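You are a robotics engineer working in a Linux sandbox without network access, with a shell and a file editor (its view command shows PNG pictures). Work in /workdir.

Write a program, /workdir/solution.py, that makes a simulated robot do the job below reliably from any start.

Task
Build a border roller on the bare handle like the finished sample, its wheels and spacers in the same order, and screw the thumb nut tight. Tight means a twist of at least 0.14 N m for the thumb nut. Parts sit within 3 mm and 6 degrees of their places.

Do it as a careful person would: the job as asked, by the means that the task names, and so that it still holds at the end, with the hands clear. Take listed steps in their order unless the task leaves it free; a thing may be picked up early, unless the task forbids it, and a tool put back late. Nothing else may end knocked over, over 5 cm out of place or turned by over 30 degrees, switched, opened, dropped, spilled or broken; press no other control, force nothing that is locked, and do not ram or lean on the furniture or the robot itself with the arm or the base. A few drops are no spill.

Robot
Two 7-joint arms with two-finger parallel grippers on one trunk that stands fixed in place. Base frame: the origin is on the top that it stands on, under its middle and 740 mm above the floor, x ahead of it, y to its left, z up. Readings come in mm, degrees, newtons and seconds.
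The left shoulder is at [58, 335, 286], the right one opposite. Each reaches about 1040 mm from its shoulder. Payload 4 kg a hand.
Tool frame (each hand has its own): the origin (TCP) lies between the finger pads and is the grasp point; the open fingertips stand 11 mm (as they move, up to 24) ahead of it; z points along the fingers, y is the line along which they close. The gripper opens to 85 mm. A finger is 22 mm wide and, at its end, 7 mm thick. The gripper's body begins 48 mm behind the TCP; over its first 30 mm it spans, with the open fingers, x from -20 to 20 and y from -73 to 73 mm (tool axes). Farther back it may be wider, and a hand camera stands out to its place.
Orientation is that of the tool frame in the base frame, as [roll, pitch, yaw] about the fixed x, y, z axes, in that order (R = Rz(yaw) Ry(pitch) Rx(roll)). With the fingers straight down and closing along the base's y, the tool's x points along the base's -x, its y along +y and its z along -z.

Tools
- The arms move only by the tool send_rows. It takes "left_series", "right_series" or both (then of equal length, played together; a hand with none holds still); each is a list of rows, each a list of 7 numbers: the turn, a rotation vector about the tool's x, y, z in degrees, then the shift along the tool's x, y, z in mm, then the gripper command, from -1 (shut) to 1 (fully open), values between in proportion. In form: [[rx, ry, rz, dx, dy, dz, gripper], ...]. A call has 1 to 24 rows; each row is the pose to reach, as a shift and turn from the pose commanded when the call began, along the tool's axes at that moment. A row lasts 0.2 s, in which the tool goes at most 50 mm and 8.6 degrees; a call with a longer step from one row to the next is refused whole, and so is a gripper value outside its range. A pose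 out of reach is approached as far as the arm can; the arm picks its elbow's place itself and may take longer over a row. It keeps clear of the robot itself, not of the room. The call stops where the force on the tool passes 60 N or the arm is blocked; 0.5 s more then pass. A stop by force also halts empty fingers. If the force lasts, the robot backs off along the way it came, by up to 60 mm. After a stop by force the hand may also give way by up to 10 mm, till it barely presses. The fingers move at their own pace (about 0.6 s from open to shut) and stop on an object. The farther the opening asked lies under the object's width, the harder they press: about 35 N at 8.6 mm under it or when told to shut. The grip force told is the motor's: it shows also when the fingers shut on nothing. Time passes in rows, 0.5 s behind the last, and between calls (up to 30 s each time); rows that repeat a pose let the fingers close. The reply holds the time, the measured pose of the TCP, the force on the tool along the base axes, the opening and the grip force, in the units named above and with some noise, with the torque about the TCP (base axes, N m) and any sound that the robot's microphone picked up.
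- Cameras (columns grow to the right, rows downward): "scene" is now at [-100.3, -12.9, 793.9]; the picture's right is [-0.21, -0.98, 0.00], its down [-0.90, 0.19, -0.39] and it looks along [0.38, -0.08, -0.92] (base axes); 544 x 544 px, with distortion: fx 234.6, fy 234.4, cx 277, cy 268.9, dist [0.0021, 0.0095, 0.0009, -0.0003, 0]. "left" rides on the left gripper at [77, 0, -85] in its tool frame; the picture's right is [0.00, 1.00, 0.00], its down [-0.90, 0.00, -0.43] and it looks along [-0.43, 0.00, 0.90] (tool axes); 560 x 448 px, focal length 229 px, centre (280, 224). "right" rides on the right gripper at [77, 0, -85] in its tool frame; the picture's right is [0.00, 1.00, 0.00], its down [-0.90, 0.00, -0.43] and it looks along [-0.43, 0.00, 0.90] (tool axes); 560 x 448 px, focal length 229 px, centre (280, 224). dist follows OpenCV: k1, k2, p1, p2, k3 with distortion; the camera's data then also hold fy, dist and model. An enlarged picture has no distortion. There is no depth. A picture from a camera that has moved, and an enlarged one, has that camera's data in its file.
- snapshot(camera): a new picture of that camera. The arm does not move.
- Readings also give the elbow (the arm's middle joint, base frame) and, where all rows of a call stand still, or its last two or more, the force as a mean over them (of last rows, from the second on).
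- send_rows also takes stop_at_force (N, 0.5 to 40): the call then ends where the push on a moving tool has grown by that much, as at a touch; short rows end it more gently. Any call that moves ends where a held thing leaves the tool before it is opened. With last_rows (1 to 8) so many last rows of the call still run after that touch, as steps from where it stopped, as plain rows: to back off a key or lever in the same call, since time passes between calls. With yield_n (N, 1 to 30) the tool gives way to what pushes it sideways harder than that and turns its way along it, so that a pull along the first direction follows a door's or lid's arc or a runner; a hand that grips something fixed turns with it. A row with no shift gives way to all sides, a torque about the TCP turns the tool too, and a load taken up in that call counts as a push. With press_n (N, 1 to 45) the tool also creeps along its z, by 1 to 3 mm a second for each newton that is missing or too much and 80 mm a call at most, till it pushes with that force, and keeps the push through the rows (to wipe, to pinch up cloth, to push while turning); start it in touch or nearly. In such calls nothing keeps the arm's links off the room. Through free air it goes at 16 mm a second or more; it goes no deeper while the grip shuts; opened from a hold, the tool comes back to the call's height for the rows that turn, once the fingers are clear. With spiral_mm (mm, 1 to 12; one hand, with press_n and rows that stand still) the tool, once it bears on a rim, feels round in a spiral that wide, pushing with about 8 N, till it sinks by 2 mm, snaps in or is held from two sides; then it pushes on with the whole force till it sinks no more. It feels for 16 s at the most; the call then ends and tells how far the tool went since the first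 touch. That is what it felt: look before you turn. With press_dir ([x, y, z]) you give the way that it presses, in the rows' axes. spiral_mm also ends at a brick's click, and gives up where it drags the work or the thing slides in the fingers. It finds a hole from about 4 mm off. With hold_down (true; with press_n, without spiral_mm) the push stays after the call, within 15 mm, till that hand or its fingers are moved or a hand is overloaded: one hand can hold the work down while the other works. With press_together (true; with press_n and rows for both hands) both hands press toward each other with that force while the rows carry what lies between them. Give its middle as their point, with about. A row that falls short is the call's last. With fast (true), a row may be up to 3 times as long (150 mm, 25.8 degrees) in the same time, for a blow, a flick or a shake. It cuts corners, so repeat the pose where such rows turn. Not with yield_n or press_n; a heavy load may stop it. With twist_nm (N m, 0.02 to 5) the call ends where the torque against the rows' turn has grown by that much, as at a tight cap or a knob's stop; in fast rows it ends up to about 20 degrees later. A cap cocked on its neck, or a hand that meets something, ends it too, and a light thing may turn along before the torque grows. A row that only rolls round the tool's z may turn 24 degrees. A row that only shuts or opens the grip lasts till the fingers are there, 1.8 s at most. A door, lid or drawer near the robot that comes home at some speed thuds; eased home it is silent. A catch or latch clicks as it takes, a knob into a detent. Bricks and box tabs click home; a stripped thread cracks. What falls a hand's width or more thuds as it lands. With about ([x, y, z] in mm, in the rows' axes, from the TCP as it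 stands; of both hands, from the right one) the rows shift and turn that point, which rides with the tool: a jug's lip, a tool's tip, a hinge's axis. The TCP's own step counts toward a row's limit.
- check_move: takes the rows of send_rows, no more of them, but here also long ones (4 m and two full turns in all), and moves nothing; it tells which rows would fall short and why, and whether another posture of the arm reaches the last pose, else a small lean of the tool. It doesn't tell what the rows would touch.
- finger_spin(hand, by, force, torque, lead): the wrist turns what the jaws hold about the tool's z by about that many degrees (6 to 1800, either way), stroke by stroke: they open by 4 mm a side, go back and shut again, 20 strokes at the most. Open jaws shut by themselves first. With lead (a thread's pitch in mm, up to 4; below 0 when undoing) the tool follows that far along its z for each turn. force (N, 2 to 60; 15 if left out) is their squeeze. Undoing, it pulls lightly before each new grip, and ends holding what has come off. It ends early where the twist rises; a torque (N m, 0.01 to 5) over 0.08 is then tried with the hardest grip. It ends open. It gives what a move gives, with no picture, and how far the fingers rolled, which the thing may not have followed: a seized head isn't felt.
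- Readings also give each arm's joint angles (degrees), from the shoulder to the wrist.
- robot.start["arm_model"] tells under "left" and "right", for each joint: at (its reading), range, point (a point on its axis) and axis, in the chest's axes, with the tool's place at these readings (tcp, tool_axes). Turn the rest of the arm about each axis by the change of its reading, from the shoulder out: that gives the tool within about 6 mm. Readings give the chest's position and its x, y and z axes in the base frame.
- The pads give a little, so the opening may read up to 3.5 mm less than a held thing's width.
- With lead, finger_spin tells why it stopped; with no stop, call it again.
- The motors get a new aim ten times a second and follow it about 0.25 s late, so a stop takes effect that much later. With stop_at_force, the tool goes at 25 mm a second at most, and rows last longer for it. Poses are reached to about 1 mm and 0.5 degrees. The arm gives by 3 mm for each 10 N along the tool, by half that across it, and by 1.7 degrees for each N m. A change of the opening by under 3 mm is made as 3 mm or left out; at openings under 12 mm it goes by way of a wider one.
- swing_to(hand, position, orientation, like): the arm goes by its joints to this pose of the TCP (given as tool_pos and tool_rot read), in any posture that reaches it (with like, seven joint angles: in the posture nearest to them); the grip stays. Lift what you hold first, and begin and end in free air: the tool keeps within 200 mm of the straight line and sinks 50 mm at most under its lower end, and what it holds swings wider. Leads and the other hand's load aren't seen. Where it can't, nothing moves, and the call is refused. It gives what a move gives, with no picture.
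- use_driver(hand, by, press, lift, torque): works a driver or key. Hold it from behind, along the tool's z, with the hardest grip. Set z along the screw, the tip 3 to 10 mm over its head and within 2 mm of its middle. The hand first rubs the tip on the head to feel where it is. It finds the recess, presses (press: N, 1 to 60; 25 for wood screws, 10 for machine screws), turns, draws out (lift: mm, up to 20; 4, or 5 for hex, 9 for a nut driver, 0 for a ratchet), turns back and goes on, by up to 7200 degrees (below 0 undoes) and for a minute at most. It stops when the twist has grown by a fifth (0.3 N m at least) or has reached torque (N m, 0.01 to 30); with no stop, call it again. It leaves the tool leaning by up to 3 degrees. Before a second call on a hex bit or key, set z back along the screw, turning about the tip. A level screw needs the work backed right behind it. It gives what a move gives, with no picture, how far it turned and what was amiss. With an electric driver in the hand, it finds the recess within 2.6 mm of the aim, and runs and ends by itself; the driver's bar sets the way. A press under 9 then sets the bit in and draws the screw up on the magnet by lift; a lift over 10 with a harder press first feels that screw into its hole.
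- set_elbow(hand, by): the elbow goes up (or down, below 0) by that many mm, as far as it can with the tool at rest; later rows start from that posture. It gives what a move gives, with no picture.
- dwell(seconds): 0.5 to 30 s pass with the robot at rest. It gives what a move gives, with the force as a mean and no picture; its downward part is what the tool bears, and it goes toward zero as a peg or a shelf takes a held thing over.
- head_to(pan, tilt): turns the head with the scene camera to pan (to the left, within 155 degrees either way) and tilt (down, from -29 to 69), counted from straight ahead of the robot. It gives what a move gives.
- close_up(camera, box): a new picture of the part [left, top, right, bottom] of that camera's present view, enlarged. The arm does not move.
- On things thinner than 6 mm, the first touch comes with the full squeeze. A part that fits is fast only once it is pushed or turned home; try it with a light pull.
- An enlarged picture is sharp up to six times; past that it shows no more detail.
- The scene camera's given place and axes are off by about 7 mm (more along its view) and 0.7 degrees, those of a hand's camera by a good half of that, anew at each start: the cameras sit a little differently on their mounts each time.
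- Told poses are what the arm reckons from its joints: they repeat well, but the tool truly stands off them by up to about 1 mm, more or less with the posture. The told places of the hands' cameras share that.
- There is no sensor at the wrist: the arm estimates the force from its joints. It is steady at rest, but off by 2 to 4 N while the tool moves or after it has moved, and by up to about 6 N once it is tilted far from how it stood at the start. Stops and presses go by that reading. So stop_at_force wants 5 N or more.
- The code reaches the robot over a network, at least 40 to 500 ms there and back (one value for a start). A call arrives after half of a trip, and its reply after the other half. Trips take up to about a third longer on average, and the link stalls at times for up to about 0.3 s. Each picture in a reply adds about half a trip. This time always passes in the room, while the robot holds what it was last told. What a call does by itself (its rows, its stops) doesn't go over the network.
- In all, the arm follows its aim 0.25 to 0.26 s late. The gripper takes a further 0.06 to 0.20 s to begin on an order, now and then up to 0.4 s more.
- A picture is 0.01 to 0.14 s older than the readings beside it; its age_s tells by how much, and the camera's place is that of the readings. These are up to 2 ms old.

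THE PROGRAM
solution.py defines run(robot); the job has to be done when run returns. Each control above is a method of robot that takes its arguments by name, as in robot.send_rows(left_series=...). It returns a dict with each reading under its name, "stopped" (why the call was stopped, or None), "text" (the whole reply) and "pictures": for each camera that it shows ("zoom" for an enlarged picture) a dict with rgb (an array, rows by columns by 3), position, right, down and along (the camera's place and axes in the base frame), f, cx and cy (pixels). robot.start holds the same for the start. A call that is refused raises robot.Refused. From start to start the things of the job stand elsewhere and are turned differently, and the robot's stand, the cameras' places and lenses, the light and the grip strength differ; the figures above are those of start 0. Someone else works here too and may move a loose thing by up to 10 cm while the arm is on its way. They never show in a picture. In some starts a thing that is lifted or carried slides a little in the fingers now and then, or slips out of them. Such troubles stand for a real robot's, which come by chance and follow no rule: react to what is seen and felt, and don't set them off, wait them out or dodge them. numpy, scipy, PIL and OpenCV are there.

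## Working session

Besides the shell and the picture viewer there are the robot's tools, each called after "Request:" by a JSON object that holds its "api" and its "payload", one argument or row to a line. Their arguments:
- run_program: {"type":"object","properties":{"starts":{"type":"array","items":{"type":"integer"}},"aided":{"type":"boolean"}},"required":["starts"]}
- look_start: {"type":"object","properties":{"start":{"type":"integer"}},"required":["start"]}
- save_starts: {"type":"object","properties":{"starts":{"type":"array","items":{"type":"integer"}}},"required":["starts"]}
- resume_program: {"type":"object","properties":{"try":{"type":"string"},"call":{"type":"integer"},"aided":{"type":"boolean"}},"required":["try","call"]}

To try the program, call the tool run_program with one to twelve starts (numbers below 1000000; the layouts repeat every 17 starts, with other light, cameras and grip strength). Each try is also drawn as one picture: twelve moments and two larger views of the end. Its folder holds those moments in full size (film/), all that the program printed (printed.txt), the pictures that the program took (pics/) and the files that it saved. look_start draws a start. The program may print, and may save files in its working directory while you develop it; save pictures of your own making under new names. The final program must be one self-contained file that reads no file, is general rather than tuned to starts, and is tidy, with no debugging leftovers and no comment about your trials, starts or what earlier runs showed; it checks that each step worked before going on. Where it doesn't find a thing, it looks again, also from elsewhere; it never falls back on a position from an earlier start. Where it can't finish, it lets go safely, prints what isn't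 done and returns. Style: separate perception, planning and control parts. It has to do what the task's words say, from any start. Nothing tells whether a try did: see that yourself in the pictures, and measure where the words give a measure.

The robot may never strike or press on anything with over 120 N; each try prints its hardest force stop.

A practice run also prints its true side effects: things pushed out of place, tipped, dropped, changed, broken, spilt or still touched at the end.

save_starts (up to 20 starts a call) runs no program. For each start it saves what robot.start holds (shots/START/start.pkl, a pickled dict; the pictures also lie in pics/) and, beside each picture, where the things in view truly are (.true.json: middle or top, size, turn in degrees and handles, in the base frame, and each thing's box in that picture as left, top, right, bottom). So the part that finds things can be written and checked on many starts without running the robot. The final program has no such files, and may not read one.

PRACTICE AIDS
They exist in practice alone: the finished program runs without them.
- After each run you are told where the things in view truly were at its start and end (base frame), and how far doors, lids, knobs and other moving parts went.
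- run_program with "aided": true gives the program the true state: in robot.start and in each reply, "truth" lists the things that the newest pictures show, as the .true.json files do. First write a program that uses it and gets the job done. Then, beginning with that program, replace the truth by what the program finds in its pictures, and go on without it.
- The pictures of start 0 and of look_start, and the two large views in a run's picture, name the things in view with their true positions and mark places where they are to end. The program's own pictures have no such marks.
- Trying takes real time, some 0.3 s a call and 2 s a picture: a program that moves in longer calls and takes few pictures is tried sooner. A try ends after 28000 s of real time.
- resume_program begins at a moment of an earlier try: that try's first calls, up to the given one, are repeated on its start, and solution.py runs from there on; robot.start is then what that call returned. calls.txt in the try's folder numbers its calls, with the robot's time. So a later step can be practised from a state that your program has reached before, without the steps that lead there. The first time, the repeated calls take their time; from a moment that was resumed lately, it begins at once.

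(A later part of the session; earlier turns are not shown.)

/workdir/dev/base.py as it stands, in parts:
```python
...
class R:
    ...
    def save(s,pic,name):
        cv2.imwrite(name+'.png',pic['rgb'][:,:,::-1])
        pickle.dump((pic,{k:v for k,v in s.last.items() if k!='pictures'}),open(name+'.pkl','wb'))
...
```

Request:
{"api": "run_program", "payload": {
  "starts": [149,150,151,152,153,154,155,156,157,158,159,160],
  "aided": false
}}

```text
start 149: the program ran to its end; ended at 664 s after 278 calls; force stops 0; side effects: none; picture: runs/032_start149/film.png
truly, at the start (base frame, mm): roller handle middle [342.0, 123.0, 54.0], turned 45.0 degrees; roller core middle [157.0, 67.0, 13.0], turned 62.0 degrees; pink pattern wheel middle [552.0, 119.0, 15.0], turned -3.0 degrees; black spacer middle [187.0, -69.0, 13.0], turned 159.0 degrees; green pattern wheel middle [181.0, -222.0, 13.0], turned -73.0 degrees; black spacer middle [585.0, 255.0, 13.0], turned 148.0 degrees; yellow pattern wheel middle [308.0, -20.0, 15.0], turned -100.0 degrees; end collar middle [139.0, -141.0, 13.0], turned -94.0 degrees; thumb nut middle [465.0, 35.0, 15.0], turned -43.0 degrees; sample roller middle [486.0, 267.0, 56.0], turned 45.0 degrees; roller parts board middle [371.0, 67.0, 4.0], turned 45.0 degrees; green t-shirt middle [416.0, 422.0, 23.0], its own corners (two of the hem, then the upper outer ends) [[493.0, 373.0, 2.0], [485.0, 464.0, 15.0], [439.0, 523.0, 11.0], [369.0, 325.0, 1.0]], the middle of its top edge [364.0, 521.0, 14.0], 24% lying open
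truly, at the end (base frame, mm): roller handle middle [330.0, 97.0, 54.0], turned -166.0 degrees; pink pattern wheel middle [392.0, 113.0, 27.0], turned -32.0 degrees; green pattern wheel middle [392.0, 113.0, 50.0], turned -92.0 degrees; black spacer middle [392.0, 113.0, 61.0], turned 148.0 degrees; yellow pattern wheel middle [392.0, 113.0, 73.0], turned -93.0 degrees; end collar middle [392.0, 113.0, 85.0], turned -91.0 degrees; thumb nut middle [392.0, 112.0, 98.0], turned 177.0 degrees; green t-shirt middle [416.0, 422.0, 23.0], its own corners (two of the hem, then the upper outer ends) [[493.0, 373.0, 2.0], [485.0, 464.0, 15.0], [439.0, 523.0, 11.0], [369.0, 325.0, 1.0]], the middle of its top edge [364.0, 521.0, 14.0], 24% lying open; sample roller middle [486.0, 267.0, 56.0], turned 45.0 degrees; lantern post middle [574.0, 581.0, 65.0], turned 45.0 degrees; lantern post middle [613.0, 542.0, 65.0], turned 45.0 degrees; purple lantern panel middle [558.0, 637.0, 57.0], turned 45.0 degrees; green lantern panel middle [534.0, 661.0, 57.0], turned 45.0 degrees; purple lantern panel middle [510.0, 685.0, 57.0], turned 45.0 degrees; lantern post middle [614.0, 621.0, 65.0], turned 45.0 degrees; lantern post middle [653.0, 582.0, 65.0], turned 45.0 degrees
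Trying again: the core is not where it was.
The roller is built like the sample, and its thumb nut is tight.

start 150: the program ran to its end; ended at 598 s after 234 calls; force stops 0; side effects: none; picture: runs/032_start150/film.png
truly, at the start (base frame, mm): roller handle middle [231.0, 115.0, 52.0], turned 126.0 degrees; roller core middle [177.0, 52.0, 36.0], turned -10.0 degrees; pink pattern wheel middle [502.0, 113.0, 15.0], turned 45.0 degrees; black spacer middle [275.0, -81.0, 13.0], turned 112.0 degrees; green pattern wheel middle [148.0, -215.0, 7.0], turned -140.0 degrees; black spacer middle [594.0, 194.0, 13.0], turned 105.0 degrees; yellow pattern wheel middle [344.0, 0.0, 15.0], turned -125.0 degrees; end collar middle [109.0, 5.0, 5.0], turned -166.0 degrees; thumb nut middle [484.0, 34.0, 15.0], turned -11.0 degrees; sample roller middle [486.0, 267.0, 56.0], turned 45.0 degrees; roller parts board middle [371.0, 67.0, 4.0], turned 45.0 degrees; green t-shirt middle [416.0, 422.0, 23.0], its own corners (two of the hem, then the upper outer ends) [[493.0, 373.0, 2.0], [485.0, 464.0, 15.0], [439.0, 523.0, 11.0], [369.0, 325.0, 1.0]], the middle of its top edge [364.0, 521.0, 14.0], 24% lying open
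truly, at the end (base frame, mm): roller handle middle [332.0, 97.0, 54.0], turned -165.0 degrees; roller core middle [394.0, 113.0, 48.0], turned -11.0 degrees; pink pattern wheel middle [394.0, 113.0, 27.0], turned 49.0 degrees; black spacer middle [395.0, 114.0, 38.0], turned 109.0 degrees; green pattern wheel middle [395.0, 114.0, 50.0], turned -131.0 degrees; black spacer middle [394.0, 113.0, 61.0], turned 110.0 degrees; yellow pattern wheel middle [395.0, 113.0, 73.0], turned -131.0 degrees; end collar middle [395.0, 113.0, 85.0], turned -167.0 degrees; thumb nut middle [394.0, 113.0, 98.0], turned -1.0 degrees; green t-shirt middle [416.0, 422.0, 23.0], its own corners (two of the hem, then the upper outer ends) [[493.0, 373.0, 2.0], [485.0, 464.0, 15.0], [439.0, 523.0, 11.0], [369.0, 325.0, 1.0]], the middle of its top edge [364.0, 521.0, 14.0], 24% lying open; sample roller middle [486.0, 267.0, 56.0], turned 45.0 degrees; lantern post middle [574.0, 581.0, 65.0], turned 45.0 degrees; lantern post middle [613.0, 542.0, 65.0], turned 45.0 degrees; purple lantern panel middle [558.0, 637.0, 57.0], turned 45.0 degrees; green lantern panel middle [534.0, 661.0, 57.0], turned 45.0 degrees; purple lantern panel middle [510.0, 685.0, 57.0], turned 45.0 degrees
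The roller is built like the sample, and its thumb nut is tight.

start 151: the program ran to its end; ended at 663 s after 235 calls; force stops 0; side effects: none; picture: runs/032_start151/film.png
truly, at the start (base frame, mm): roller handle middle [354.0, 27.0, 54.0], turned 114.0 degrees; roller core middle [233.0, 17.0, 40.0], turned 45.0 degrees; pink pattern wheel middle [502.0, 117.0, 15.0], turned 45.0 degrees; black spacer middle [158.0, -10.0, 13.0], turned -20.0 degrees; green pattern wheel middle [98.0, -122.0, 15.0], turned -61.0 degrees; black spacer middle [584.0, 218.0, 13.0], turned -140.0 degrees; yellow pattern wheel middle [297.0, -67.0, 15.0], turned 45.0 degrees; end collar middle [167.0, -190.0, 13.0], turned -55.0 degrees; thumb nut middle [438.0, 96.0, 15.0], turned -169.0 degrees; sample roller middle [485.0, 270.0, 56.0], turned 45.0 degrees; green t-shirt middle [416.0, 422.0, 23.0], its own corners (two of the hem, then the upper outer ends) [[493.0, 373.0, 2.0], [485.0, 464.0, 15.0], [439.0, 523.0, 11.0], [369.0, 325.0, 1.0]], the middle of its top edge [364.0, 521.0, 14.0], 24% lying open; roller parts board middle [371.0, 71.0, 4.0], turned 45.0 degrees; lantern post middle [613.0, 542.0, 65.0], turned 45.0 degrees; lantern post middle [574.0, 581.0, 65.0], turned 45.0 degrees; lantern post middle [653.0, 582.0, 65.0], turned 45.0 degrees
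truly, at the end (base frame, mm): roller handle middle [343.0, 71.0, 54.0], turned -76.0 degrees; pink pattern wheel middle [327.0, 133.0, 27.0], turned 67.0 degrees; green pattern wheel middle [327.0, 133.0, 50.0], turned -53.0 degrees; black spacer middle [327.0, 133.0, 38.0], turned -113.0 degrees; yellow pattern wheel middle [327.0, 133.0, 73.0], turned 68.0 degrees; end collar middle [327.0, 133.0, 85.0], turned -58.0 degrees; thumb nut middle [327.0, 133.0, 98.0], turned -175.0 degrees; green t-shirt middle [416.0, 422.0, 23.0], its own corners (two of the hem, then the upper outer ends) [[493.0, 373.0, 2.0], [485.0, 464.0, 15.0], [439.0, 523.0, 11.0], [369.0, 325.0, 1.0]], the middle of its top edge [364.0, 521.0, 14.0], 24% lying open; sample roller middle [485.0, 270.0, 56.0], turned 45.0 degrees; lantern post middle [574.0, 581.0, 65.0], turned 45.0 degrees; lantern post middle [613.0, 542.0, 65.0], turned 45.0 degrees; purple lantern panel middle [558.0, 637.0, 57.0], turned 45.0 degrees; purple lantern panel middle [510.0, 685.0, 57.0], turned 45.0 degrees; lantern post middle [614.0, 621.0, 65.0], turned 45.0 degrees; lantern post middle [653.0, 582.0, 65.0], turned 45.0 degrees; green lantern panel middle [486.0, 709.0, 57.0], turned 45.0 degrees
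The roller is built like the sample, and its thumb nut is tight.

start 152: the program ran to its end; ended at 604 s after 255 calls; force stops 0; side effects: none; picture: runs/032_start152/film.png
truly, at the start (base frame, mm): roller handle middle [395.0, 123.0, 54.0], turned -17.0 degrees; roller core middle [366.0, 8.0, 40.0], turned -159.0 degrees; pink pattern wheel middle [605.0, 231.0, 15.0], turned 133.0 degrees; black spacer middle [178.0, -68.0, 13.0], turned 31.0 degrees; green pattern wheel middle [269.0, -124.0, 15.0], turned 54.0 degrees; black spacer middle [530.0, 127.0, 13.0], turned -139.0 degrees; yellow pattern wheel middle [273.0, -13.0, 15.0], turned 5.0 degrees; end collar middle [175.0, 14.0, 13.0], turned -157.0 degrees; thumb nut middle [454.0, 16.0, 15.0], turned 132.0 degrees; sample roller middle [486.0, 267.0, 56.0], turned 45.0 degrees; green t-shirt middle [416.0, 422.0, 23.0], its own corners (two of the hem, then the upper outer ends) [[493.0, 373.0, 2.0], [485.0, 464.0, 15.0], [439.0, 523.0, 11.0], [369.0, 325.0, 1.0]], the middle of its top edge [364.0, 521.0, 14.0], 24% lying open; roller parts board middle [371.0, 67.0, 4.0], turned 45.0 degrees; lantern post middle [613.0, 542.0, 65.0], turned 45.0 degrees; lantern post middle [574.0, 581.0, 65.0], turned 45.0 degrees; lantern post middle [653.0, 582.0, 65.0], turned 45.0 degrees; lantern post middle [614.0, 621.0, 65.0], turned 45.0 degrees
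truly, at the end (base frame, mm): roller handle middle [335.0, 93.0, 54.0], turned -165.0 degrees; roller core middle [397.0, 109.0, 48.0], turned -151.0 degrees; pink pattern wheel middle [397.0, 110.0, 27.0], turned 149.0 degrees; green pattern wheel middle [397.0, 109.0, 50.0], turned 29.0 degrees; black spacer middle [397.0, 109.0, 61.0], turned -150.0 degrees; yellow pattern wheel middle [397.0, 109.0, 73.0], turned 29.0 degrees; end collar middle [397.0, 109.0, 85.0], turned -159.0 degrees; thumb nut middle [397.0, 110.0, 98.0], turned 140.0 degrees; green t-shirt middle [416.0, 422.0, 23.0], its own corners (two of the hem, then the upper outer ends) [[493.0, 373.0, 2.0], [485.0, 464.0, 15.0], [439.0, 523.0, 11.0], [369.0, 325.0, 1.0]], the middle of its top edge [364.0, 521.0, 14.0], 24% lying open; sample roller middle [486.0, 267.0, 56.0], turned 45.0 degrees; lantern post middle [574.0, 581.0, 65.0], turned 45.0 degrees; lantern post middle [613.0, 542.0, 65.0], turned 45.0 degrees; purple lantern panel middle [558.0, 637.0, 57.0], turned 45.0 degrees; green lantern panel middle [534.0, 661.0, 57.0], turned 45.0 degrees; purple lantern panel middle [510.0, 685.0, 57.0], turned 45.0 degrees; lantern post middle [614.0, 621.0, 65.0], turned 45.0 degrees
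Trying again: the wheel is not where it was.
The roller is built like the sample, and its thumb nut is tight.

start 153: the program ran to its end; ended at 653 s after 254 calls; force stops 0; side effects: none; picture: runs/032_start153/film.png
truly, at the start (base frame, mm): roller handle middle [342.0, 28.0, 54.0], turned 132.0 degrees; roller core middle [139.0, 41.0, 32.0], turned 42.0 degrees; pink pattern wheel middle [545.0, 87.0, 15.0], turned 25.0 degrees; black spacer middle [97.0, -10.0, 5.0], turned -102.0 degrees; green pattern wheel middle [169.0, -161.0, 15.0], turned 41.0 degrees; black spacer middle [525.0, 177.0, 13.0], turned -109.0 degrees; yellow pattern wheel middle [192.0, -39.0, 15.0], turned 131.0 degrees; end collar middle [141.0, -227.0, 13.0], turned 80.0 degrees; thumb nut middle [428.0, 99.0, 15.0], turned -18.0 degrees; sample roller middle [452.0, 230.0, 56.0], turned 46.0 degrees; green t-shirt middle [381.0, 386.0, 23.0], its own corners (two of the hem, then the upper outer ends) [[458.0, 337.0, 2.0], [450.0, 429.0, 15.0], [404.0, 488.0, 11.0], [334.0, 290.0, 1.0]], the middle of its top edge [328.0, 485.0, 14.0], 24% lying open; lantern post middle [578.0, 507.0, 65.0], turned 45.0 degrees; roller parts board middle [339.0, 30.0, 4.0], turned 46.0 degrees; lantern post middle [539.0, 546.0, 65.0], turned 45.0 degrees; lantern post middle [617.0, 547.0, 65.0], turned 45.0 degrees; lantern post middle [578.0, 586.0, 65.0], turned 45.0 degrees
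truly, at the end (base frame, mm): roller handle middle [332.0, -15.0, 54.0], turned -95.0 degrees; pink pattern wheel middle [337.0, 49.0, 27.0], turned 49.0 degrees; green pattern wheel middle [337.0, 49.0, 50.0], turned 50.0 degrees; black spacer middle [337.0, 49.0, 38.0], turned -131.0 degrees; yellow pattern wheel middle [337.0, 49.0, 73.0], turned 109.0 degrees; end collar middle [337.0, 49.0, 85.0], turned 77.0 degrees; thumb nut middle [337.0, 49.0, 98.0], turned -28.0 degrees; green t-shirt middle [381.0, 386.0, 23.0], its own corners (two of the hem, then the upper outer ends) [[458.0, 337.0, 2.0], [450.0, 429.0, 15.0], [404.0, 488.0, 11.0], [334.0, 290.0, 1.0]], the middle of its top edge [328.0, 485.0, 14.0], 24% lying open; lantern post middle [539.0, 546.0, 65.0], turned 45.0 degrees; lantern post middle [578.0, 507.0, 65.0], turned 45.0 degrees; sample roller middle [452.0, 230.0, 56.0], turned 46.0 degrees; purple lantern panel middle [523.0, 602.0, 57.0], turned 45.0 degrees; green lantern panel middle [499.0, 626.0, 57.0], turned 45.0 degrees; lantern post middle [578.0, 586.0, 65.0], turned 45.0 degrees; purple lantern panel middle [475.0, 650.0, 57.0], turned 45.0 degrees; lantern post middle [617.0, 547.0, 65.0], turned 45.0 degrees
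Trying again: the end collar is not where it was.
The roller is built like the sample, and its thumb nut is tight.

start 154: the program ran to its end; ended at 616 s after 245 calls; force stops 0; side effects: none; picture: runs/032_start154/film.png
truly, at the start (base frame, mm): roller handle middle [343.0, 108.0, 54.0], turned -136.0 degrees; roller core middle [174.0, 92.0, 13.0], turned -129.0 degrees; pink pattern wheel middle [621.0, 228.0, 15.0], turned -170.0 degrees; black spacer middle [140.0, 32.0, 5.0], turned 104.0 degrees; green pattern wheel middle [219.0, -195.0, 15.0], turned 129.0 degrees; black spacer middle [553.0, 105.0, 13.0], turned 166.0 degrees; yellow pattern wheel middle [398.0, -64.0, 14.0], turned -117.0 degrees; end collar middle [81.0, -100.0, 13.0], turned 118.0 degrees; thumb nut middle [479.0, 50.0, 15.0], turned 12.0 degrees; sample roller middle [486.0, 267.0, 56.0], turned 45.0 degrees; roller parts board middle [371.0, 67.0, 4.0], turned 45.0 degrees; green t-shirt middle [416.0, 421.0, 23.0], its own corners (two of the hem, then the upper outer ends) [[493.0, 372.0, 2.0], [485.0, 464.0, 15.0], [439.0, 523.0, 11.0], [369.0, 325.0, 1.0]], the middle of its top edge [364.0, 520.0, 14.0], 24% lying open
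truly, at the end (base frame, mm): roller handle middle [343.0, 109.0, 54.0], turned -136.0 degrees; pink pattern wheel middle [390.0, 153.0, 27.0], turned 173.0 degrees; green pattern wheel middle [389.0, 153.0, 50.0], turned 112.0 degrees; black spacer middle [390.0, 153.0, 38.0], turned 172.0 degrees; yellow pattern wheel middle [390.0, 153.0, 73.0], turned -129.0 degrees; end collar middle [390.0, 153.0, 85.0], turned 141.0 degrees; thumb nut middle [389.0, 153.0, 98.0], turned 21.0 degrees; green t-shirt middle [416.0, 421.0, 23.0], its own corners (two of the hem, then the upper outer ends) [[493.0, 372.0, 2.0], [485.0, 464.0, 15.0], [439.0, 523.0, 11.0], [369.0, 325.0, 1.0]], the middle of its top edge [364.0, 520.0, 14.0], 24% lying open; sample roller middle [486.0, 266.0, 56.0], turned 45.0 degrees; lantern post middle [574.0, 581.0, 65.0], turned 45.0 degrees; lantern post middle [613.0, 542.0, 65.0], turned 45.0 degrees; purple lantern panel middle [558.0, 637.0, 57.0], turned 45.0 degrees; green lantern panel middle [534.0, 661.0, 57.0], turned 45.0 degrees; purple lantern panel middle [510.0, 685.0, 57.0], turned 45.0 degrees; lantern post middle [614.0, 621.0, 65.0], turned 45.0 degrees; lantern post middle [653.0, 582.0, 65.0], turned 45.0 degrees
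The roller is built like the sample, and its thumb nut is tight.

start 155: the program ran to its end; ended at 609 s after 254 calls; force stops 0; side effects: none; picture: runs/032_start155/film.png
truly, at the start (base frame, mm): roller handle middle [342.0, 123.0, 54.0], turned 45.0 degrees; roller core middle [264.0, 2.0, 40.0], turned -10.0 degrees; pink pattern wheel middle [502.0, 113.0, 15.0], turned 45.0 degrees; black spacer middle [292.0, -111.0, 13.0], turned -5.0 degrees; green pattern wheel middle [130.0, -131.0, 15.0], turned -29.0 degrees; black spacer middle [634.0, 221.0, 13.0], turned -139.0 degrees; yellow pattern wheel middle [388.0, -40.0, 15.0], turned 129.0 degrees; end collar middle [176.0, -199.0, 13.0], turned -53.0 degrees; thumb nut middle [465.0, 64.0, 15.0], turned 155.0 degrees; sample roller middle [486.0, 267.0, 56.0], turned 45.0 degrees; green t-shirt middle [416.0, 422.0, 23.0], its own corners (two of the hem, then the upper outer ends) [[493.0, 373.0, 2.0], [485.0, 464.0, 15.0], [439.0, 523.0, 11.0], [369.0, 325.0, 1.0]], the middle of its top edge [364.0, 521.0, 14.0], 24% lying open; roller parts board middle [371.0, 67.0, 4.0], turned 45.0 degrees; lantern post middle [613.0, 542.0, 65.0], turned 45.0 degrees; lantern post middle [574.0, 581.0, 65.0], turned 45.0 degrees
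truly, at the end (base frame, mm): roller handle middle [337.0, 101.0, 54.0], turned -165.0 degrees; pink pattern wheel middle [400.0, 118.0, 27.0], turned 51.0 degrees; black spacer middle [400.0, 118.0, 38.0], turned -9.0 degrees; green pattern wheel middle [400.0, 118.0, 50.0], turned -9.0 degrees; black spacer middle [399.0, 118.0, 61.0], turned -128.0 degrees; yellow pattern wheel middle [399.0, 117.0, 73.0], turned 111.0 degrees; end collar middle [399.0, 118.0, 85.0], turned -53.0 degrees; thumb nut middle [399.0, 117.0, 98.0], turned 147.0 degrees; green t-shirt middle [416.0, 422.0, 23.0], its own corners (two of the hem, then the upper outer ends) [[493.0, 373.0, 2.0], [485.0, 464.0, 15.0], [439.0, 523.0, 11.0], [369.0, 325.0, 1.0]], the middle of its top edge [364.0, 521.0, 14.0], 24% lying open; sample roller middle [486.0, 266.0, 56.0], turned 45.0 degrees; lantern post middle [574.0, 581.0, 65.0], turned 45.0 degrees; lantern post middle [613.0, 542.0, 65.0], turned 45.0 degrees; purple lantern panel middle [558.0, 637.0, 57.0], turned 45.0 degrees; green lantern panel middle [534.0, 661.0, 57.0], turned 45.0 degrees; purple lantern panel middle [510.0, 685.0, 57.0], turned 45.0 degrees; lantern post middle [614.0, 621.0, 65.0], turned 45.0 degrees
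Trying again: the spacer is not where it was.
The roller is built like the sample, and its thumb nut is tight.

start 156: the program ran to its end; ended at 677 s after 254 calls; force stops 0; side effects: none; picture: runs/032_start156/film.png
truly, at the start (base frame, mm): roller handle middle [283.0, 87.0, 54.0], turned 39.0 degrees; roller core middle [131.0, 29.0, 32.0], turned -115.0 degrees; pink pattern wheel middle [532.0, 106.0, 15.0], turned 137.0 degrees; black spacer middle [33.0, -186.0, 5.0], turned 41.0 degrees; green pattern wheel middle [170.0, -112.0, 15.0], turned 173.0 degrees; black spacer middle [546.0, 225.0, 13.0], turned 179.0 degrees; yellow pattern wheel middle [364.0, -83.0, 15.0], turned 31.0 degrees; end collar middle [109.0, -223.0, 9.0], turned -64.0 degrees; thumb nut middle [462.0, -7.0, 9.0], turned -98.0 degrees; sample roller middle [450.0, 231.0, 56.0], turned 45.0 degrees; roller parts board middle [336.0, 32.0, 4.0], turned 45.0 degrees; green t-shirt middle [381.0, 386.0, 23.0], its own corners (two of the hem, then the upper outer ends) [[458.0, 337.0, 2.0], [450.0, 429.0, 15.0], [404.0, 488.0, 11.0], [334.0, 290.0, 1.0]], the middle of its top edge [328.0, 485.0, 14.0], 24% lying open
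truly, at the end (base frame, mm): roller handle middle [293.0, 36.0, 54.0], turned -165.0 degrees; pink pattern wheel middle [355.0, 52.0, 27.0], turned 131.0 degrees; green pattern wheel middle [355.0, 52.0, 50.0], turned -171.0 degrees; black spacer middle [355.0, 52.0, 61.0], turned -169.0 degrees; yellow pattern wheel middle [356.0, 52.0, 73.0], turned 9.0 degrees; end collar middle [355.0, 52.0, 85.0], turned -61.0 degrees; thumb nut middle [355.0, 52.0, 98.0], turned -89.0 degrees; green t-shirt middle [381.0, 386.0, 23.0], its own corners (two of the hem, then the upper outer ends) [[458.0, 337.0, 2.0], [450.0, 429.0, 15.0], [404.0, 488.0, 11.0], [334.0, 290.0, 1.0]], the middle of its top edge [328.0, 485.0, 14.0], 24% lying open; lantern post middle [539.0, 546.0, 65.0], turned 45.0 degrees; lantern post middle [578.0, 507.0, 65.0], turned 45.0 degrees; sample roller middle [450.0, 231.0, 56.0], turned 45.0 degrees; purple lantern panel middle [523.0, 602.0, 57.0], turned 45.0 degrees; green lantern panel middle [499.0, 626.0, 57.0], turned 45.0 degrees; lantern post middle [578.0, 586.0, 65.0], turned 45.0 degrees; purple lantern panel middle [475.0, 650.0, 57.0], turned 45.0 degrees; lantern post middle [617.0, 547.0, 65.0], turned 45.0 degrees
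Trying again: the fingers missed the spacer.
The roller is built like the sample, and its thumb nut is tight.

start 157: the program ran to its end; ended at 534 s after 220 calls; force stops 0; side effects: none; picture: runs/032_start157/film.png
truly, at the start (base frame, mm): roller handle middle [361.0, 64.0, 54.0], turned -145.0 degrees; roller core middle [198.0, 34.0, 40.0], turned 110.0 degrees; pink pattern wheel middle [535.0, 88.0, 15.0], turned -173.0 degrees; black spacer middle [147.0, 7.0, 9.0], turned 132.0 degrees; green pattern wheel middle [211.0, -148.0, 15.0], turned 24.0 degrees; black spacer middle [597.0, 151.0, 13.0], turned 148.0 degrees; yellow pattern wheel middle [392.0, -56.0, 15.0], turned -57.0 degrees; end collar middle [100.0, -124.0, 13.0], turned 138.0 degrees; thumb nut middle [442.0, 53.0, 15.0], turned -135.0 degrees; sample roller middle [486.0, 267.0, 56.0], turned 45.0 degrees; roller parts board middle [371.0, 67.0, 4.0], turned 45.0 degrees; green t-shirt middle [416.0, 422.0, 23.0], its own corners (two of the hem, then the upper outer ends) [[493.0, 373.0, 2.0], [485.0, 464.0, 15.0], [439.0, 523.0, 11.0], [369.0, 325.0, 1.0]], the middle of its top edge [364.0, 521.0, 14.0], 24% lying open
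truly, at the end (base frame, mm): roller handle middle [361.0, 64.0, 54.0], turned -145.0 degrees; pink pattern wheel middle [413.0, 101.0, 27.0], turned 167.0 degrees; green pattern wheel middle [413.0, 100.0, 50.0], turned 48.0 degrees; black spacer middle [413.0, 100.0, 38.0], turned 168.0 degrees; yellow pattern wheel middle [413.0, 101.0, 73.0], turned -72.0 degrees; end collar middle [413.0, 101.0, 85.0], turned 138.0 degrees; thumb nut middle [413.0, 100.0, 98.0], turned -137.0 degrees; green t-shirt middle [416.0, 422.0, 23.0], its own corners (two of the hem, then the upper outer ends) [[493.0, 373.0, 2.0], [485.0, 464.0, 15.0], [439.0, 523.0, 11.0], [369.0, 325.0, 1.0]], the middle of its top edge [364.0, 521.0, 14.0], 24% lying open; sample roller middle [486.0, 267.0, 56.0], turned 45.0 degrees; lantern post middle [574.0, 581.0, 65.0], turned 45.0 degrees; lantern post middle [613.0, 542.0, 65.0], turned 45.0 degrees; purple lantern panel middle [558.0, 637.0, 57.0], turned 45.0 degrees; green lantern panel middle [534.0, 661.0, 57.0], turned 45.0 degrees; purple lantern panel middle [510.0, 685.0, 57.0], turned 45.0 degrees; lantern post middle [614.0, 621.0, 65.0], turned 45.0 degrees; lantern post middle [653.0, 582.0, 65.0], turned 45.0 degrees
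The roller is built like the sample, and its thumb nut is tight.

start 158: the program ran to its end; ended at 609 s after 253 calls; force stops 0; side effects: none; picture: runs/032_start158/film.png
truly, at the start (base frame, mm): roller handle middle [260.0, 84.0, 54.0], turned -15.0 degrees; roller core middle [210.0, -61.0, 40.0], turned -1.0 degrees; pink pattern wheel middle [491.0, 177.0, 15.0], turned 130.0 degrees; black spacer middle [165.0, -112.0, 13.0], turned -108.0 degrees; green pattern wheel middle [153.0, -218.0, 15.0], turned -76.0 degrees; black spacer middle [590.0, 215.0, 13.0], turned -126.0 degrees; yellow pattern wheel middle [280.0, -98.0, 15.0], turned 133.0 degrees; end collar middle [97.0, -1.0, 5.0], turned 12.0 degrees; thumb nut middle [358.0, -117.0, 7.0], turned 42.0 degrees; sample roller middle [450.0, 231.0, 56.0], turned 45.0 degrees; roller parts board middle [336.0, 32.0, 4.0], turned 45.0 degrees; green t-shirt middle [381.0, 386.0, 23.0], its own corners (two of the hem, then the upper outer ends) [[458.0, 337.0, 2.0], [450.0, 429.0, 15.0], [404.0, 488.0, 11.0], [334.0, 290.0, 1.0]], the middle of its top edge [328.0, 485.0, 14.0], 24% lying open
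truly, at the end (base frame, mm): roller handle middle [293.0, 38.0, 54.0], turned -166.0 degrees; roller core middle [355.0, 54.0, 48.0], turned -12.0 degrees; pink pattern wheel middle [355.0, 54.0, 27.0], turned 108.0 degrees; green pattern wheel middle [355.0, 54.0, 50.0], turned -72.0 degrees; black spacer middle [355.0, 54.0, 38.0], turned -132.0 degrees; yellow pattern wheel middle [355.0, 54.0, 73.0], turned 108.0 degrees; end collar middle [355.0, 54.0, 85.0], turned 11.0 degrees; thumb nut middle [355.0, 54.0, 98.0], turned 61.0 degrees; green t-shirt middle [381.0, 386.0, 23.0], its own corners (two of the hem, then the upper outer ends) [[458.0, 337.0, 2.0], [450.0, 429.0, 15.0], [404.0, 488.0, 11.0], [334.0, 290.0, 1.0]], the middle of its top edge [328.0, 485.0, 14.0], 24% lying open; lantern post middle [539.0, 546.0, 65.0], turned 45.0 degrees; lantern post middle [578.0, 507.0, 65.0], turned 45.0 degrees; sample roller middle [450.0, 231.0, 56.0], turned 45.0 degrees; purple lantern panel middle [523.0, 602.0, 57.0], turned 45.0 degrees; green lantern panel middle [499.0, 626.0, 57.0], turned 45.0 degrees; lantern post middle [578.0, 586.0, 65.0], turned 45.0 degrees; purple lantern panel middle [475.0, 650.0, 57.0], turned 45.0 degrees
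Trying again: the wheel is not where it was.
The roller is built like the sample, and its thumb nut is tight.

start 159: the program ran to its end; ended at 582 s after 220 calls; force stops 0; side effects: none; picture: runs/032_start159/film.png
truly, at the start (base frame, mm): roller handle middle [317.0, 107.0, 54.0], turned -147.0 degrees; roller core middle [367.0, 39.0, 40.0], turned 118.0 degrees; pink pattern wheel middle [582.0, 258.0, 15.0], turned -137.0 degrees; black spacer middle [134.0, -28.0, 13.0], turned -98.0 degrees; green pattern wheel middle [243.0, -163.0, 15.0], turned -122.0 degrees; black spacer middle [592.0, 159.0, 13.0], turned -32.0 degrees; yellow pattern wheel middle [172.0, 89.0, 7.0], turned 67.0 degrees; end collar middle [123.0, -200.0, 5.0], turned 147.0 degrees; thumb nut middle [448.0, 88.0, 15.0], turned -148.0 degrees; sample roller middle [486.0, 267.0, 56.0], turned 45.0 degrees; green t-shirt middle [416.0, 422.0, 23.0], its own corners (two of the hem, then the upper outer ends) [[493.0, 373.0, 2.0], [485.0, 464.0, 15.0], [439.0, 523.0, 11.0], [369.0, 325.0, 1.0]], the middle of its top edge [364.0, 521.0, 14.0], 24% lying open; roller parts board middle [371.0, 67.0, 4.0], turned 45.0 degrees; lantern post middle [613.0, 542.0, 65.0], turned 45.0 degrees; lantern post middle [574.0, 581.0, 65.0], turned 45.0 degrees; lantern post middle [653.0, 582.0, 65.0], turned 45.0 degrees; lantern post middle [614.0, 621.0, 65.0], turned 45.0 degrees
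truly, at the end (base frame, mm): roller handle middle [316.0, 109.0, 54.0], turned -148.0 degrees; roller core middle [369.0, 144.0, 48.0], turned 112.0 degrees; pink pattern wheel middle [370.0, 143.0, 27.0], turned -129.0 degrees; green pattern wheel middle [369.0, 144.0, 50.0], turned -126.0 degrees; black spacer middle [369.0, 144.0, 38.0], turned -6.0 degrees; yellow pattern wheel middle [369.0, 144.0, 73.0], turned 52.0 degrees; end collar middle [370.0, 144.0, 85.0], turned 143.0 degrees; thumb nut middle [370.0, 143.0, 98.0], turned -142.0 degrees; green t-shirt middle [416.0, 422.0, 23.0], its own corners (two of the hem, then the upper outer ends) [[493.0, 373.0, 2.0], [485.0, 464.0, 15.0], [439.0, 523.0, 11.0], [369.0, 325.0, 1.0]], the middle of its top edge [364.0, 521.0, 14.0], 24% lying open; sample roller middle [486.0, 267.0, 56.0], turned 45.0 degrees; lantern post middle [574.0, 581.0, 65.0], turned 45.0 degrees; lantern post middle [613.0, 542.0, 65.0], turned 45.0 degrees; purple lantern panel middle [558.0, 637.0, 57.0], turned 45.0 degrees; green lantern panel middle [534.0, 661.0, 57.0], turned 45.0 degrees; purple lantern panel middle [510.0, 685.0, 57.0], turned 45.0 degrees; lantern post middle [614.0, 621.0, 65.0], turned 45.0 degrees
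The roller is built like the sample, and its thumb nut is tight.

start 160: the program ran to its end; ended at 695 s after 275 calls; force stops 0; side effects: none; picture: runs/032_start160/film.png
truly, at the start (base frame, mm): roller handle middle [303.0, 58.0, 54.0], turned 139.0 degrees; roller core middle [423.0, -4.0, 40.0], turned 171.0 degrees; pink pattern wheel middle [502.0, 113.0, 15.0], turned 45.0 degrees; black spacer middle [145.0, -6.0, 11.0], turned -132.0 degrees; green pattern wheel middle [189.0, -226.0, 14.0], turned -179.0 degrees; black spacer middle [603.0, 148.0, 12.0], turned 180.0 degrees; yellow pattern wheel middle [237.0, 12.0, 15.0], turned -2.0 degrees; end collar middle [201.0, -92.0, 13.0], turned -76.0 degrees; thumb nut middle [407.0, 81.0, 15.0], turned 150.0 degrees; sample roller middle [486.0, 267.0, 56.0], turned 45.0 degrees; roller parts board middle [371.0, 67.0, 4.0], turned 45.0 degrees; green t-shirt middle [416.0, 422.0, 23.0], its own corners (two of the hem, then the upper outer ends) [[493.0, 373.0, 2.0], [485.0, 464.0, 15.0], [439.0, 523.0, 11.0], [369.0, 325.0, 1.0]], the middle of its top edge [364.0, 521.0, 14.0], 24% lying open
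truly, at the end (base frame, mm): roller handle middle [321.0, -18.0, 54.0], turned -95.0 degrees; roller core middle [326.0, 45.0, 48.0], turned 150.0 degrees; pink pattern wheel middle [326.0, 45.0, 27.0], turned 31.0 degrees; green pattern wheel middle [326.0, 45.0, 50.0], turned 151.0 degrees; black spacer middle [326.0, 45.0, 38.0], turned 151.0 degrees; yellow pattern wheel middle [326.0, 45.0, 73.0], turned 30.0 degrees; end collar middle [327.0, 45.0, 85.0], turned -60.0 degrees; thumb nut middle [326.0, 45.0, 98.0], turned 149.0 degrees; green t-shirt middle [416.0, 422.0, 23.0], its own corners (two of the hem, then the upper outer ends) [[493.0, 373.0, 2.0], [485.0, 464.0, 15.0], [439.0, 523.0, 11.0], [369.0, 325.0, 1.0]], the middle of its top edge [364.0, 521.0, 14.0], 24% lying open; sample roller middle [486.0, 267.0, 56.0], turned 45.0 degrees; lantern post middle [574.0, 581.0, 65.0], turned 45.0 degrees; lantern post middle [613.0, 542.0, 65.0], turned 45.0 degrees; purple lantern panel middle [558.0, 637.0, 57.0], turned 45.0 degrees; green lantern panel middle [534.0, 661.0, 57.0], turned 45.0 degrees; purple lantern panel middle [510.0, 685.0, 57.0], turned 45.0 degrees; lantern post middle [614.0, 621.0, 65.0], turned 45.0 degrees
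Trying again: the spacer is not where it was.
Trying again: the wheel slipped out of the fingers.
The roller is built like the sample, and its thumb nut is tight.
```

View /workdir/runs/032_start160/film.png

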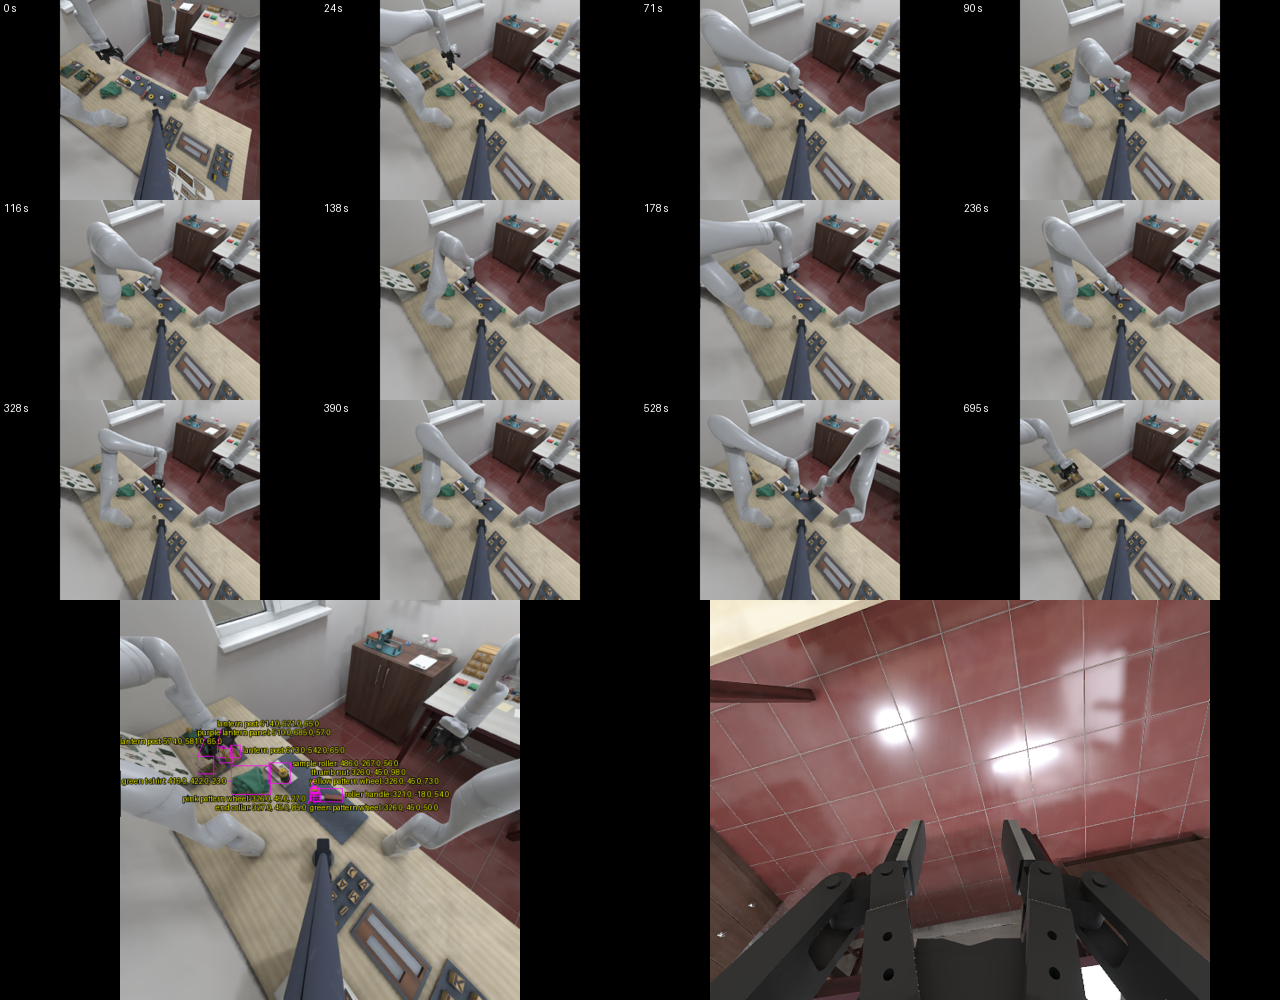

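```bash
cd /workdir; ls runs/032_start160 runs/032_start160/film; ls runs/032_start160/pics | tail -5; for s in $(seq 149 160); do echo "== $s"; grep -i "finger_spin" runs/032_start$s/calls.txt | tail -3 | cut -c1-260; done; cmp solution.py runs/032_start160/solution.py && echo same-file
```

```text
runs/032_start160:
calls.txt
film
film.png
pics
printed.txt
solution.py

runs/032_start160/film:
00_0s.png
01_24s.png
02_71s.png
03_90s.png
04_116s.png
05_138s.png
06_178s.png
07_236s.png
08_328s.png
09_390s.png
10_528s.png
11_695s.png
294_zoom.png
306_zoom.json
306_zoom.png
307_zoom.json
307_zoom.png
== 149
267 561.7 s finger_spin
268 628.3 s finger_spin
269 647.1 s finger_spin
== 150
224 504.0 s finger_spin
225 568.5 s finger_spin
226 580.1 s finger_spin
== 151
224 567.3 s finger_spin
225 629.3 s finger_spin
226 641.0 s finger_spin
== 152
245 524.8 s finger_spin
246 576.7 s finger_spin
247 588.2 s finger_spin
== 153
243 557.3 s finger_spin
244 620.6 s finger_spin
245 632.2 s finger_spin
== 154
235 516.6 s finger_spin
236 588.3 s finger_spin
237 599.9 s finger_spin
== 155
243 519.6 s finger_spin
244 572.8 s finger_spin
245 592.4 s finger_spin
== 156
244 582.3 s finger_spin
245 646.0 s finger_spin
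246 659.3 s finger_spin
== 157
210 445.2 s finger_spin
211 507.1 s finger_spin
212 518.5 s finger_spin
== 158
243 517.4 s finger_spin
244 582.2 s finger_spin
245 593.9 s finger_spin
== 159
210 487.4 s finger_spin
211 552.5 s finger_spin
212 564.4 s finger_spin
== 160
264 599.6 s finger_spin
265 664.0 s finger_spin
266 675.6 s finger_spin
same-file
```

```bash
cd /workdir && python3 - <<'E'
import glob,json,re
import numpy as np
from PIL import Image, ImageDraw
tiles=[]
for s in range(149,161):
    fs=sorted(glob.glob(f'runs/032_start{s}/pics/*_zoom.png'),key=lambda f:int(re.findall(r'(\d+)_zoom',f)[0]))
    # the sample's side view: first picture with a strongly slanted camera near the sample
    side=fs[12]
    row=[]
    for f in (side,fs[-1]):
        im=Image.open(f).convert('RGB').resize((260,208))
        ImageDraw.Draw(im).text((3,3),f'{s} {f.split("/")[-1]}',fill=(255,255,0))
        row.append(im)
    tiles+=row
W=6
m=Image.new('RGB',(260*W,208*(len(tiles)//W)))
for i,t in enumerate(tiles): m.paste(t,(260*(i%W),208*(i//W)))
m.save('dev/final_check.png')
E
grep -h "finger_spin" runs/031_start14[5-8]/log.txt | grep "twist" | sed 's/.*finger_spin left \({[^}]*}\).*fingers rolled/\1 fingers rolled/' | cut -c1-260 | tail -6
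```

```text
{'by': 1299.5994965054779, 'lead': 1.0, 'torque': 0.3} fingers rolled: 553.0 | strokes: 6 | stopped: the twist at the wrist rose to the torque asked for
{'by': 45.0, 'lead': 1.0, 'torque': 0.3} fingers rolled: 1.0 | strokes: 2 | stopped: the twist at the wrist rose to the torque asked for
{'by': 1538.7262118748918, 'lead': 1.0, 'torque': 0.3} fingers rolled: 630.0 | strokes: 6 | stopped: the twist at the wrist rose to the torque asked for
{'by': 45.0, 'lead': 1.0, 'torque': 0.3} fingers rolled: 1.0 | strokes: 2 | stopped: the twist at the wrist rose to the torque asked for
{'by': 1301.482591186027, 'lead': 1.0, 'torque': 0.3} fingers rolled: 476.0 | strokes: 5 | stopped: the twist at the wrist rose to the torque asked for
{'by': 45.0, 'lead': 1.0, 'torque': 0.3} fingers rolled: 26.0 | strokes: 2 | stopped: the twist at the wrist rose to the torque asked for
```

View /workdir/dev/final_check.png

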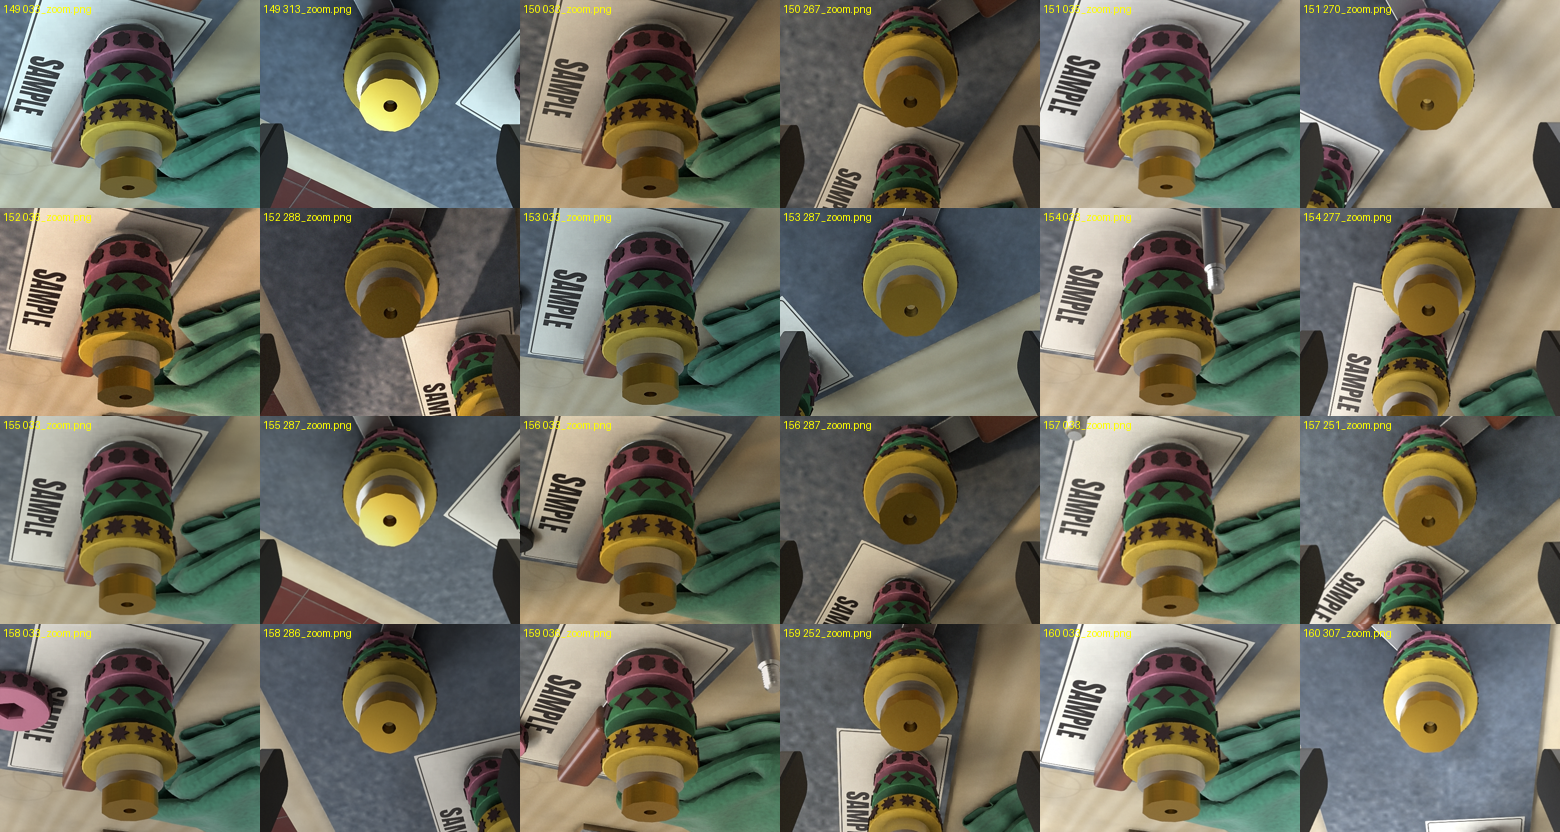

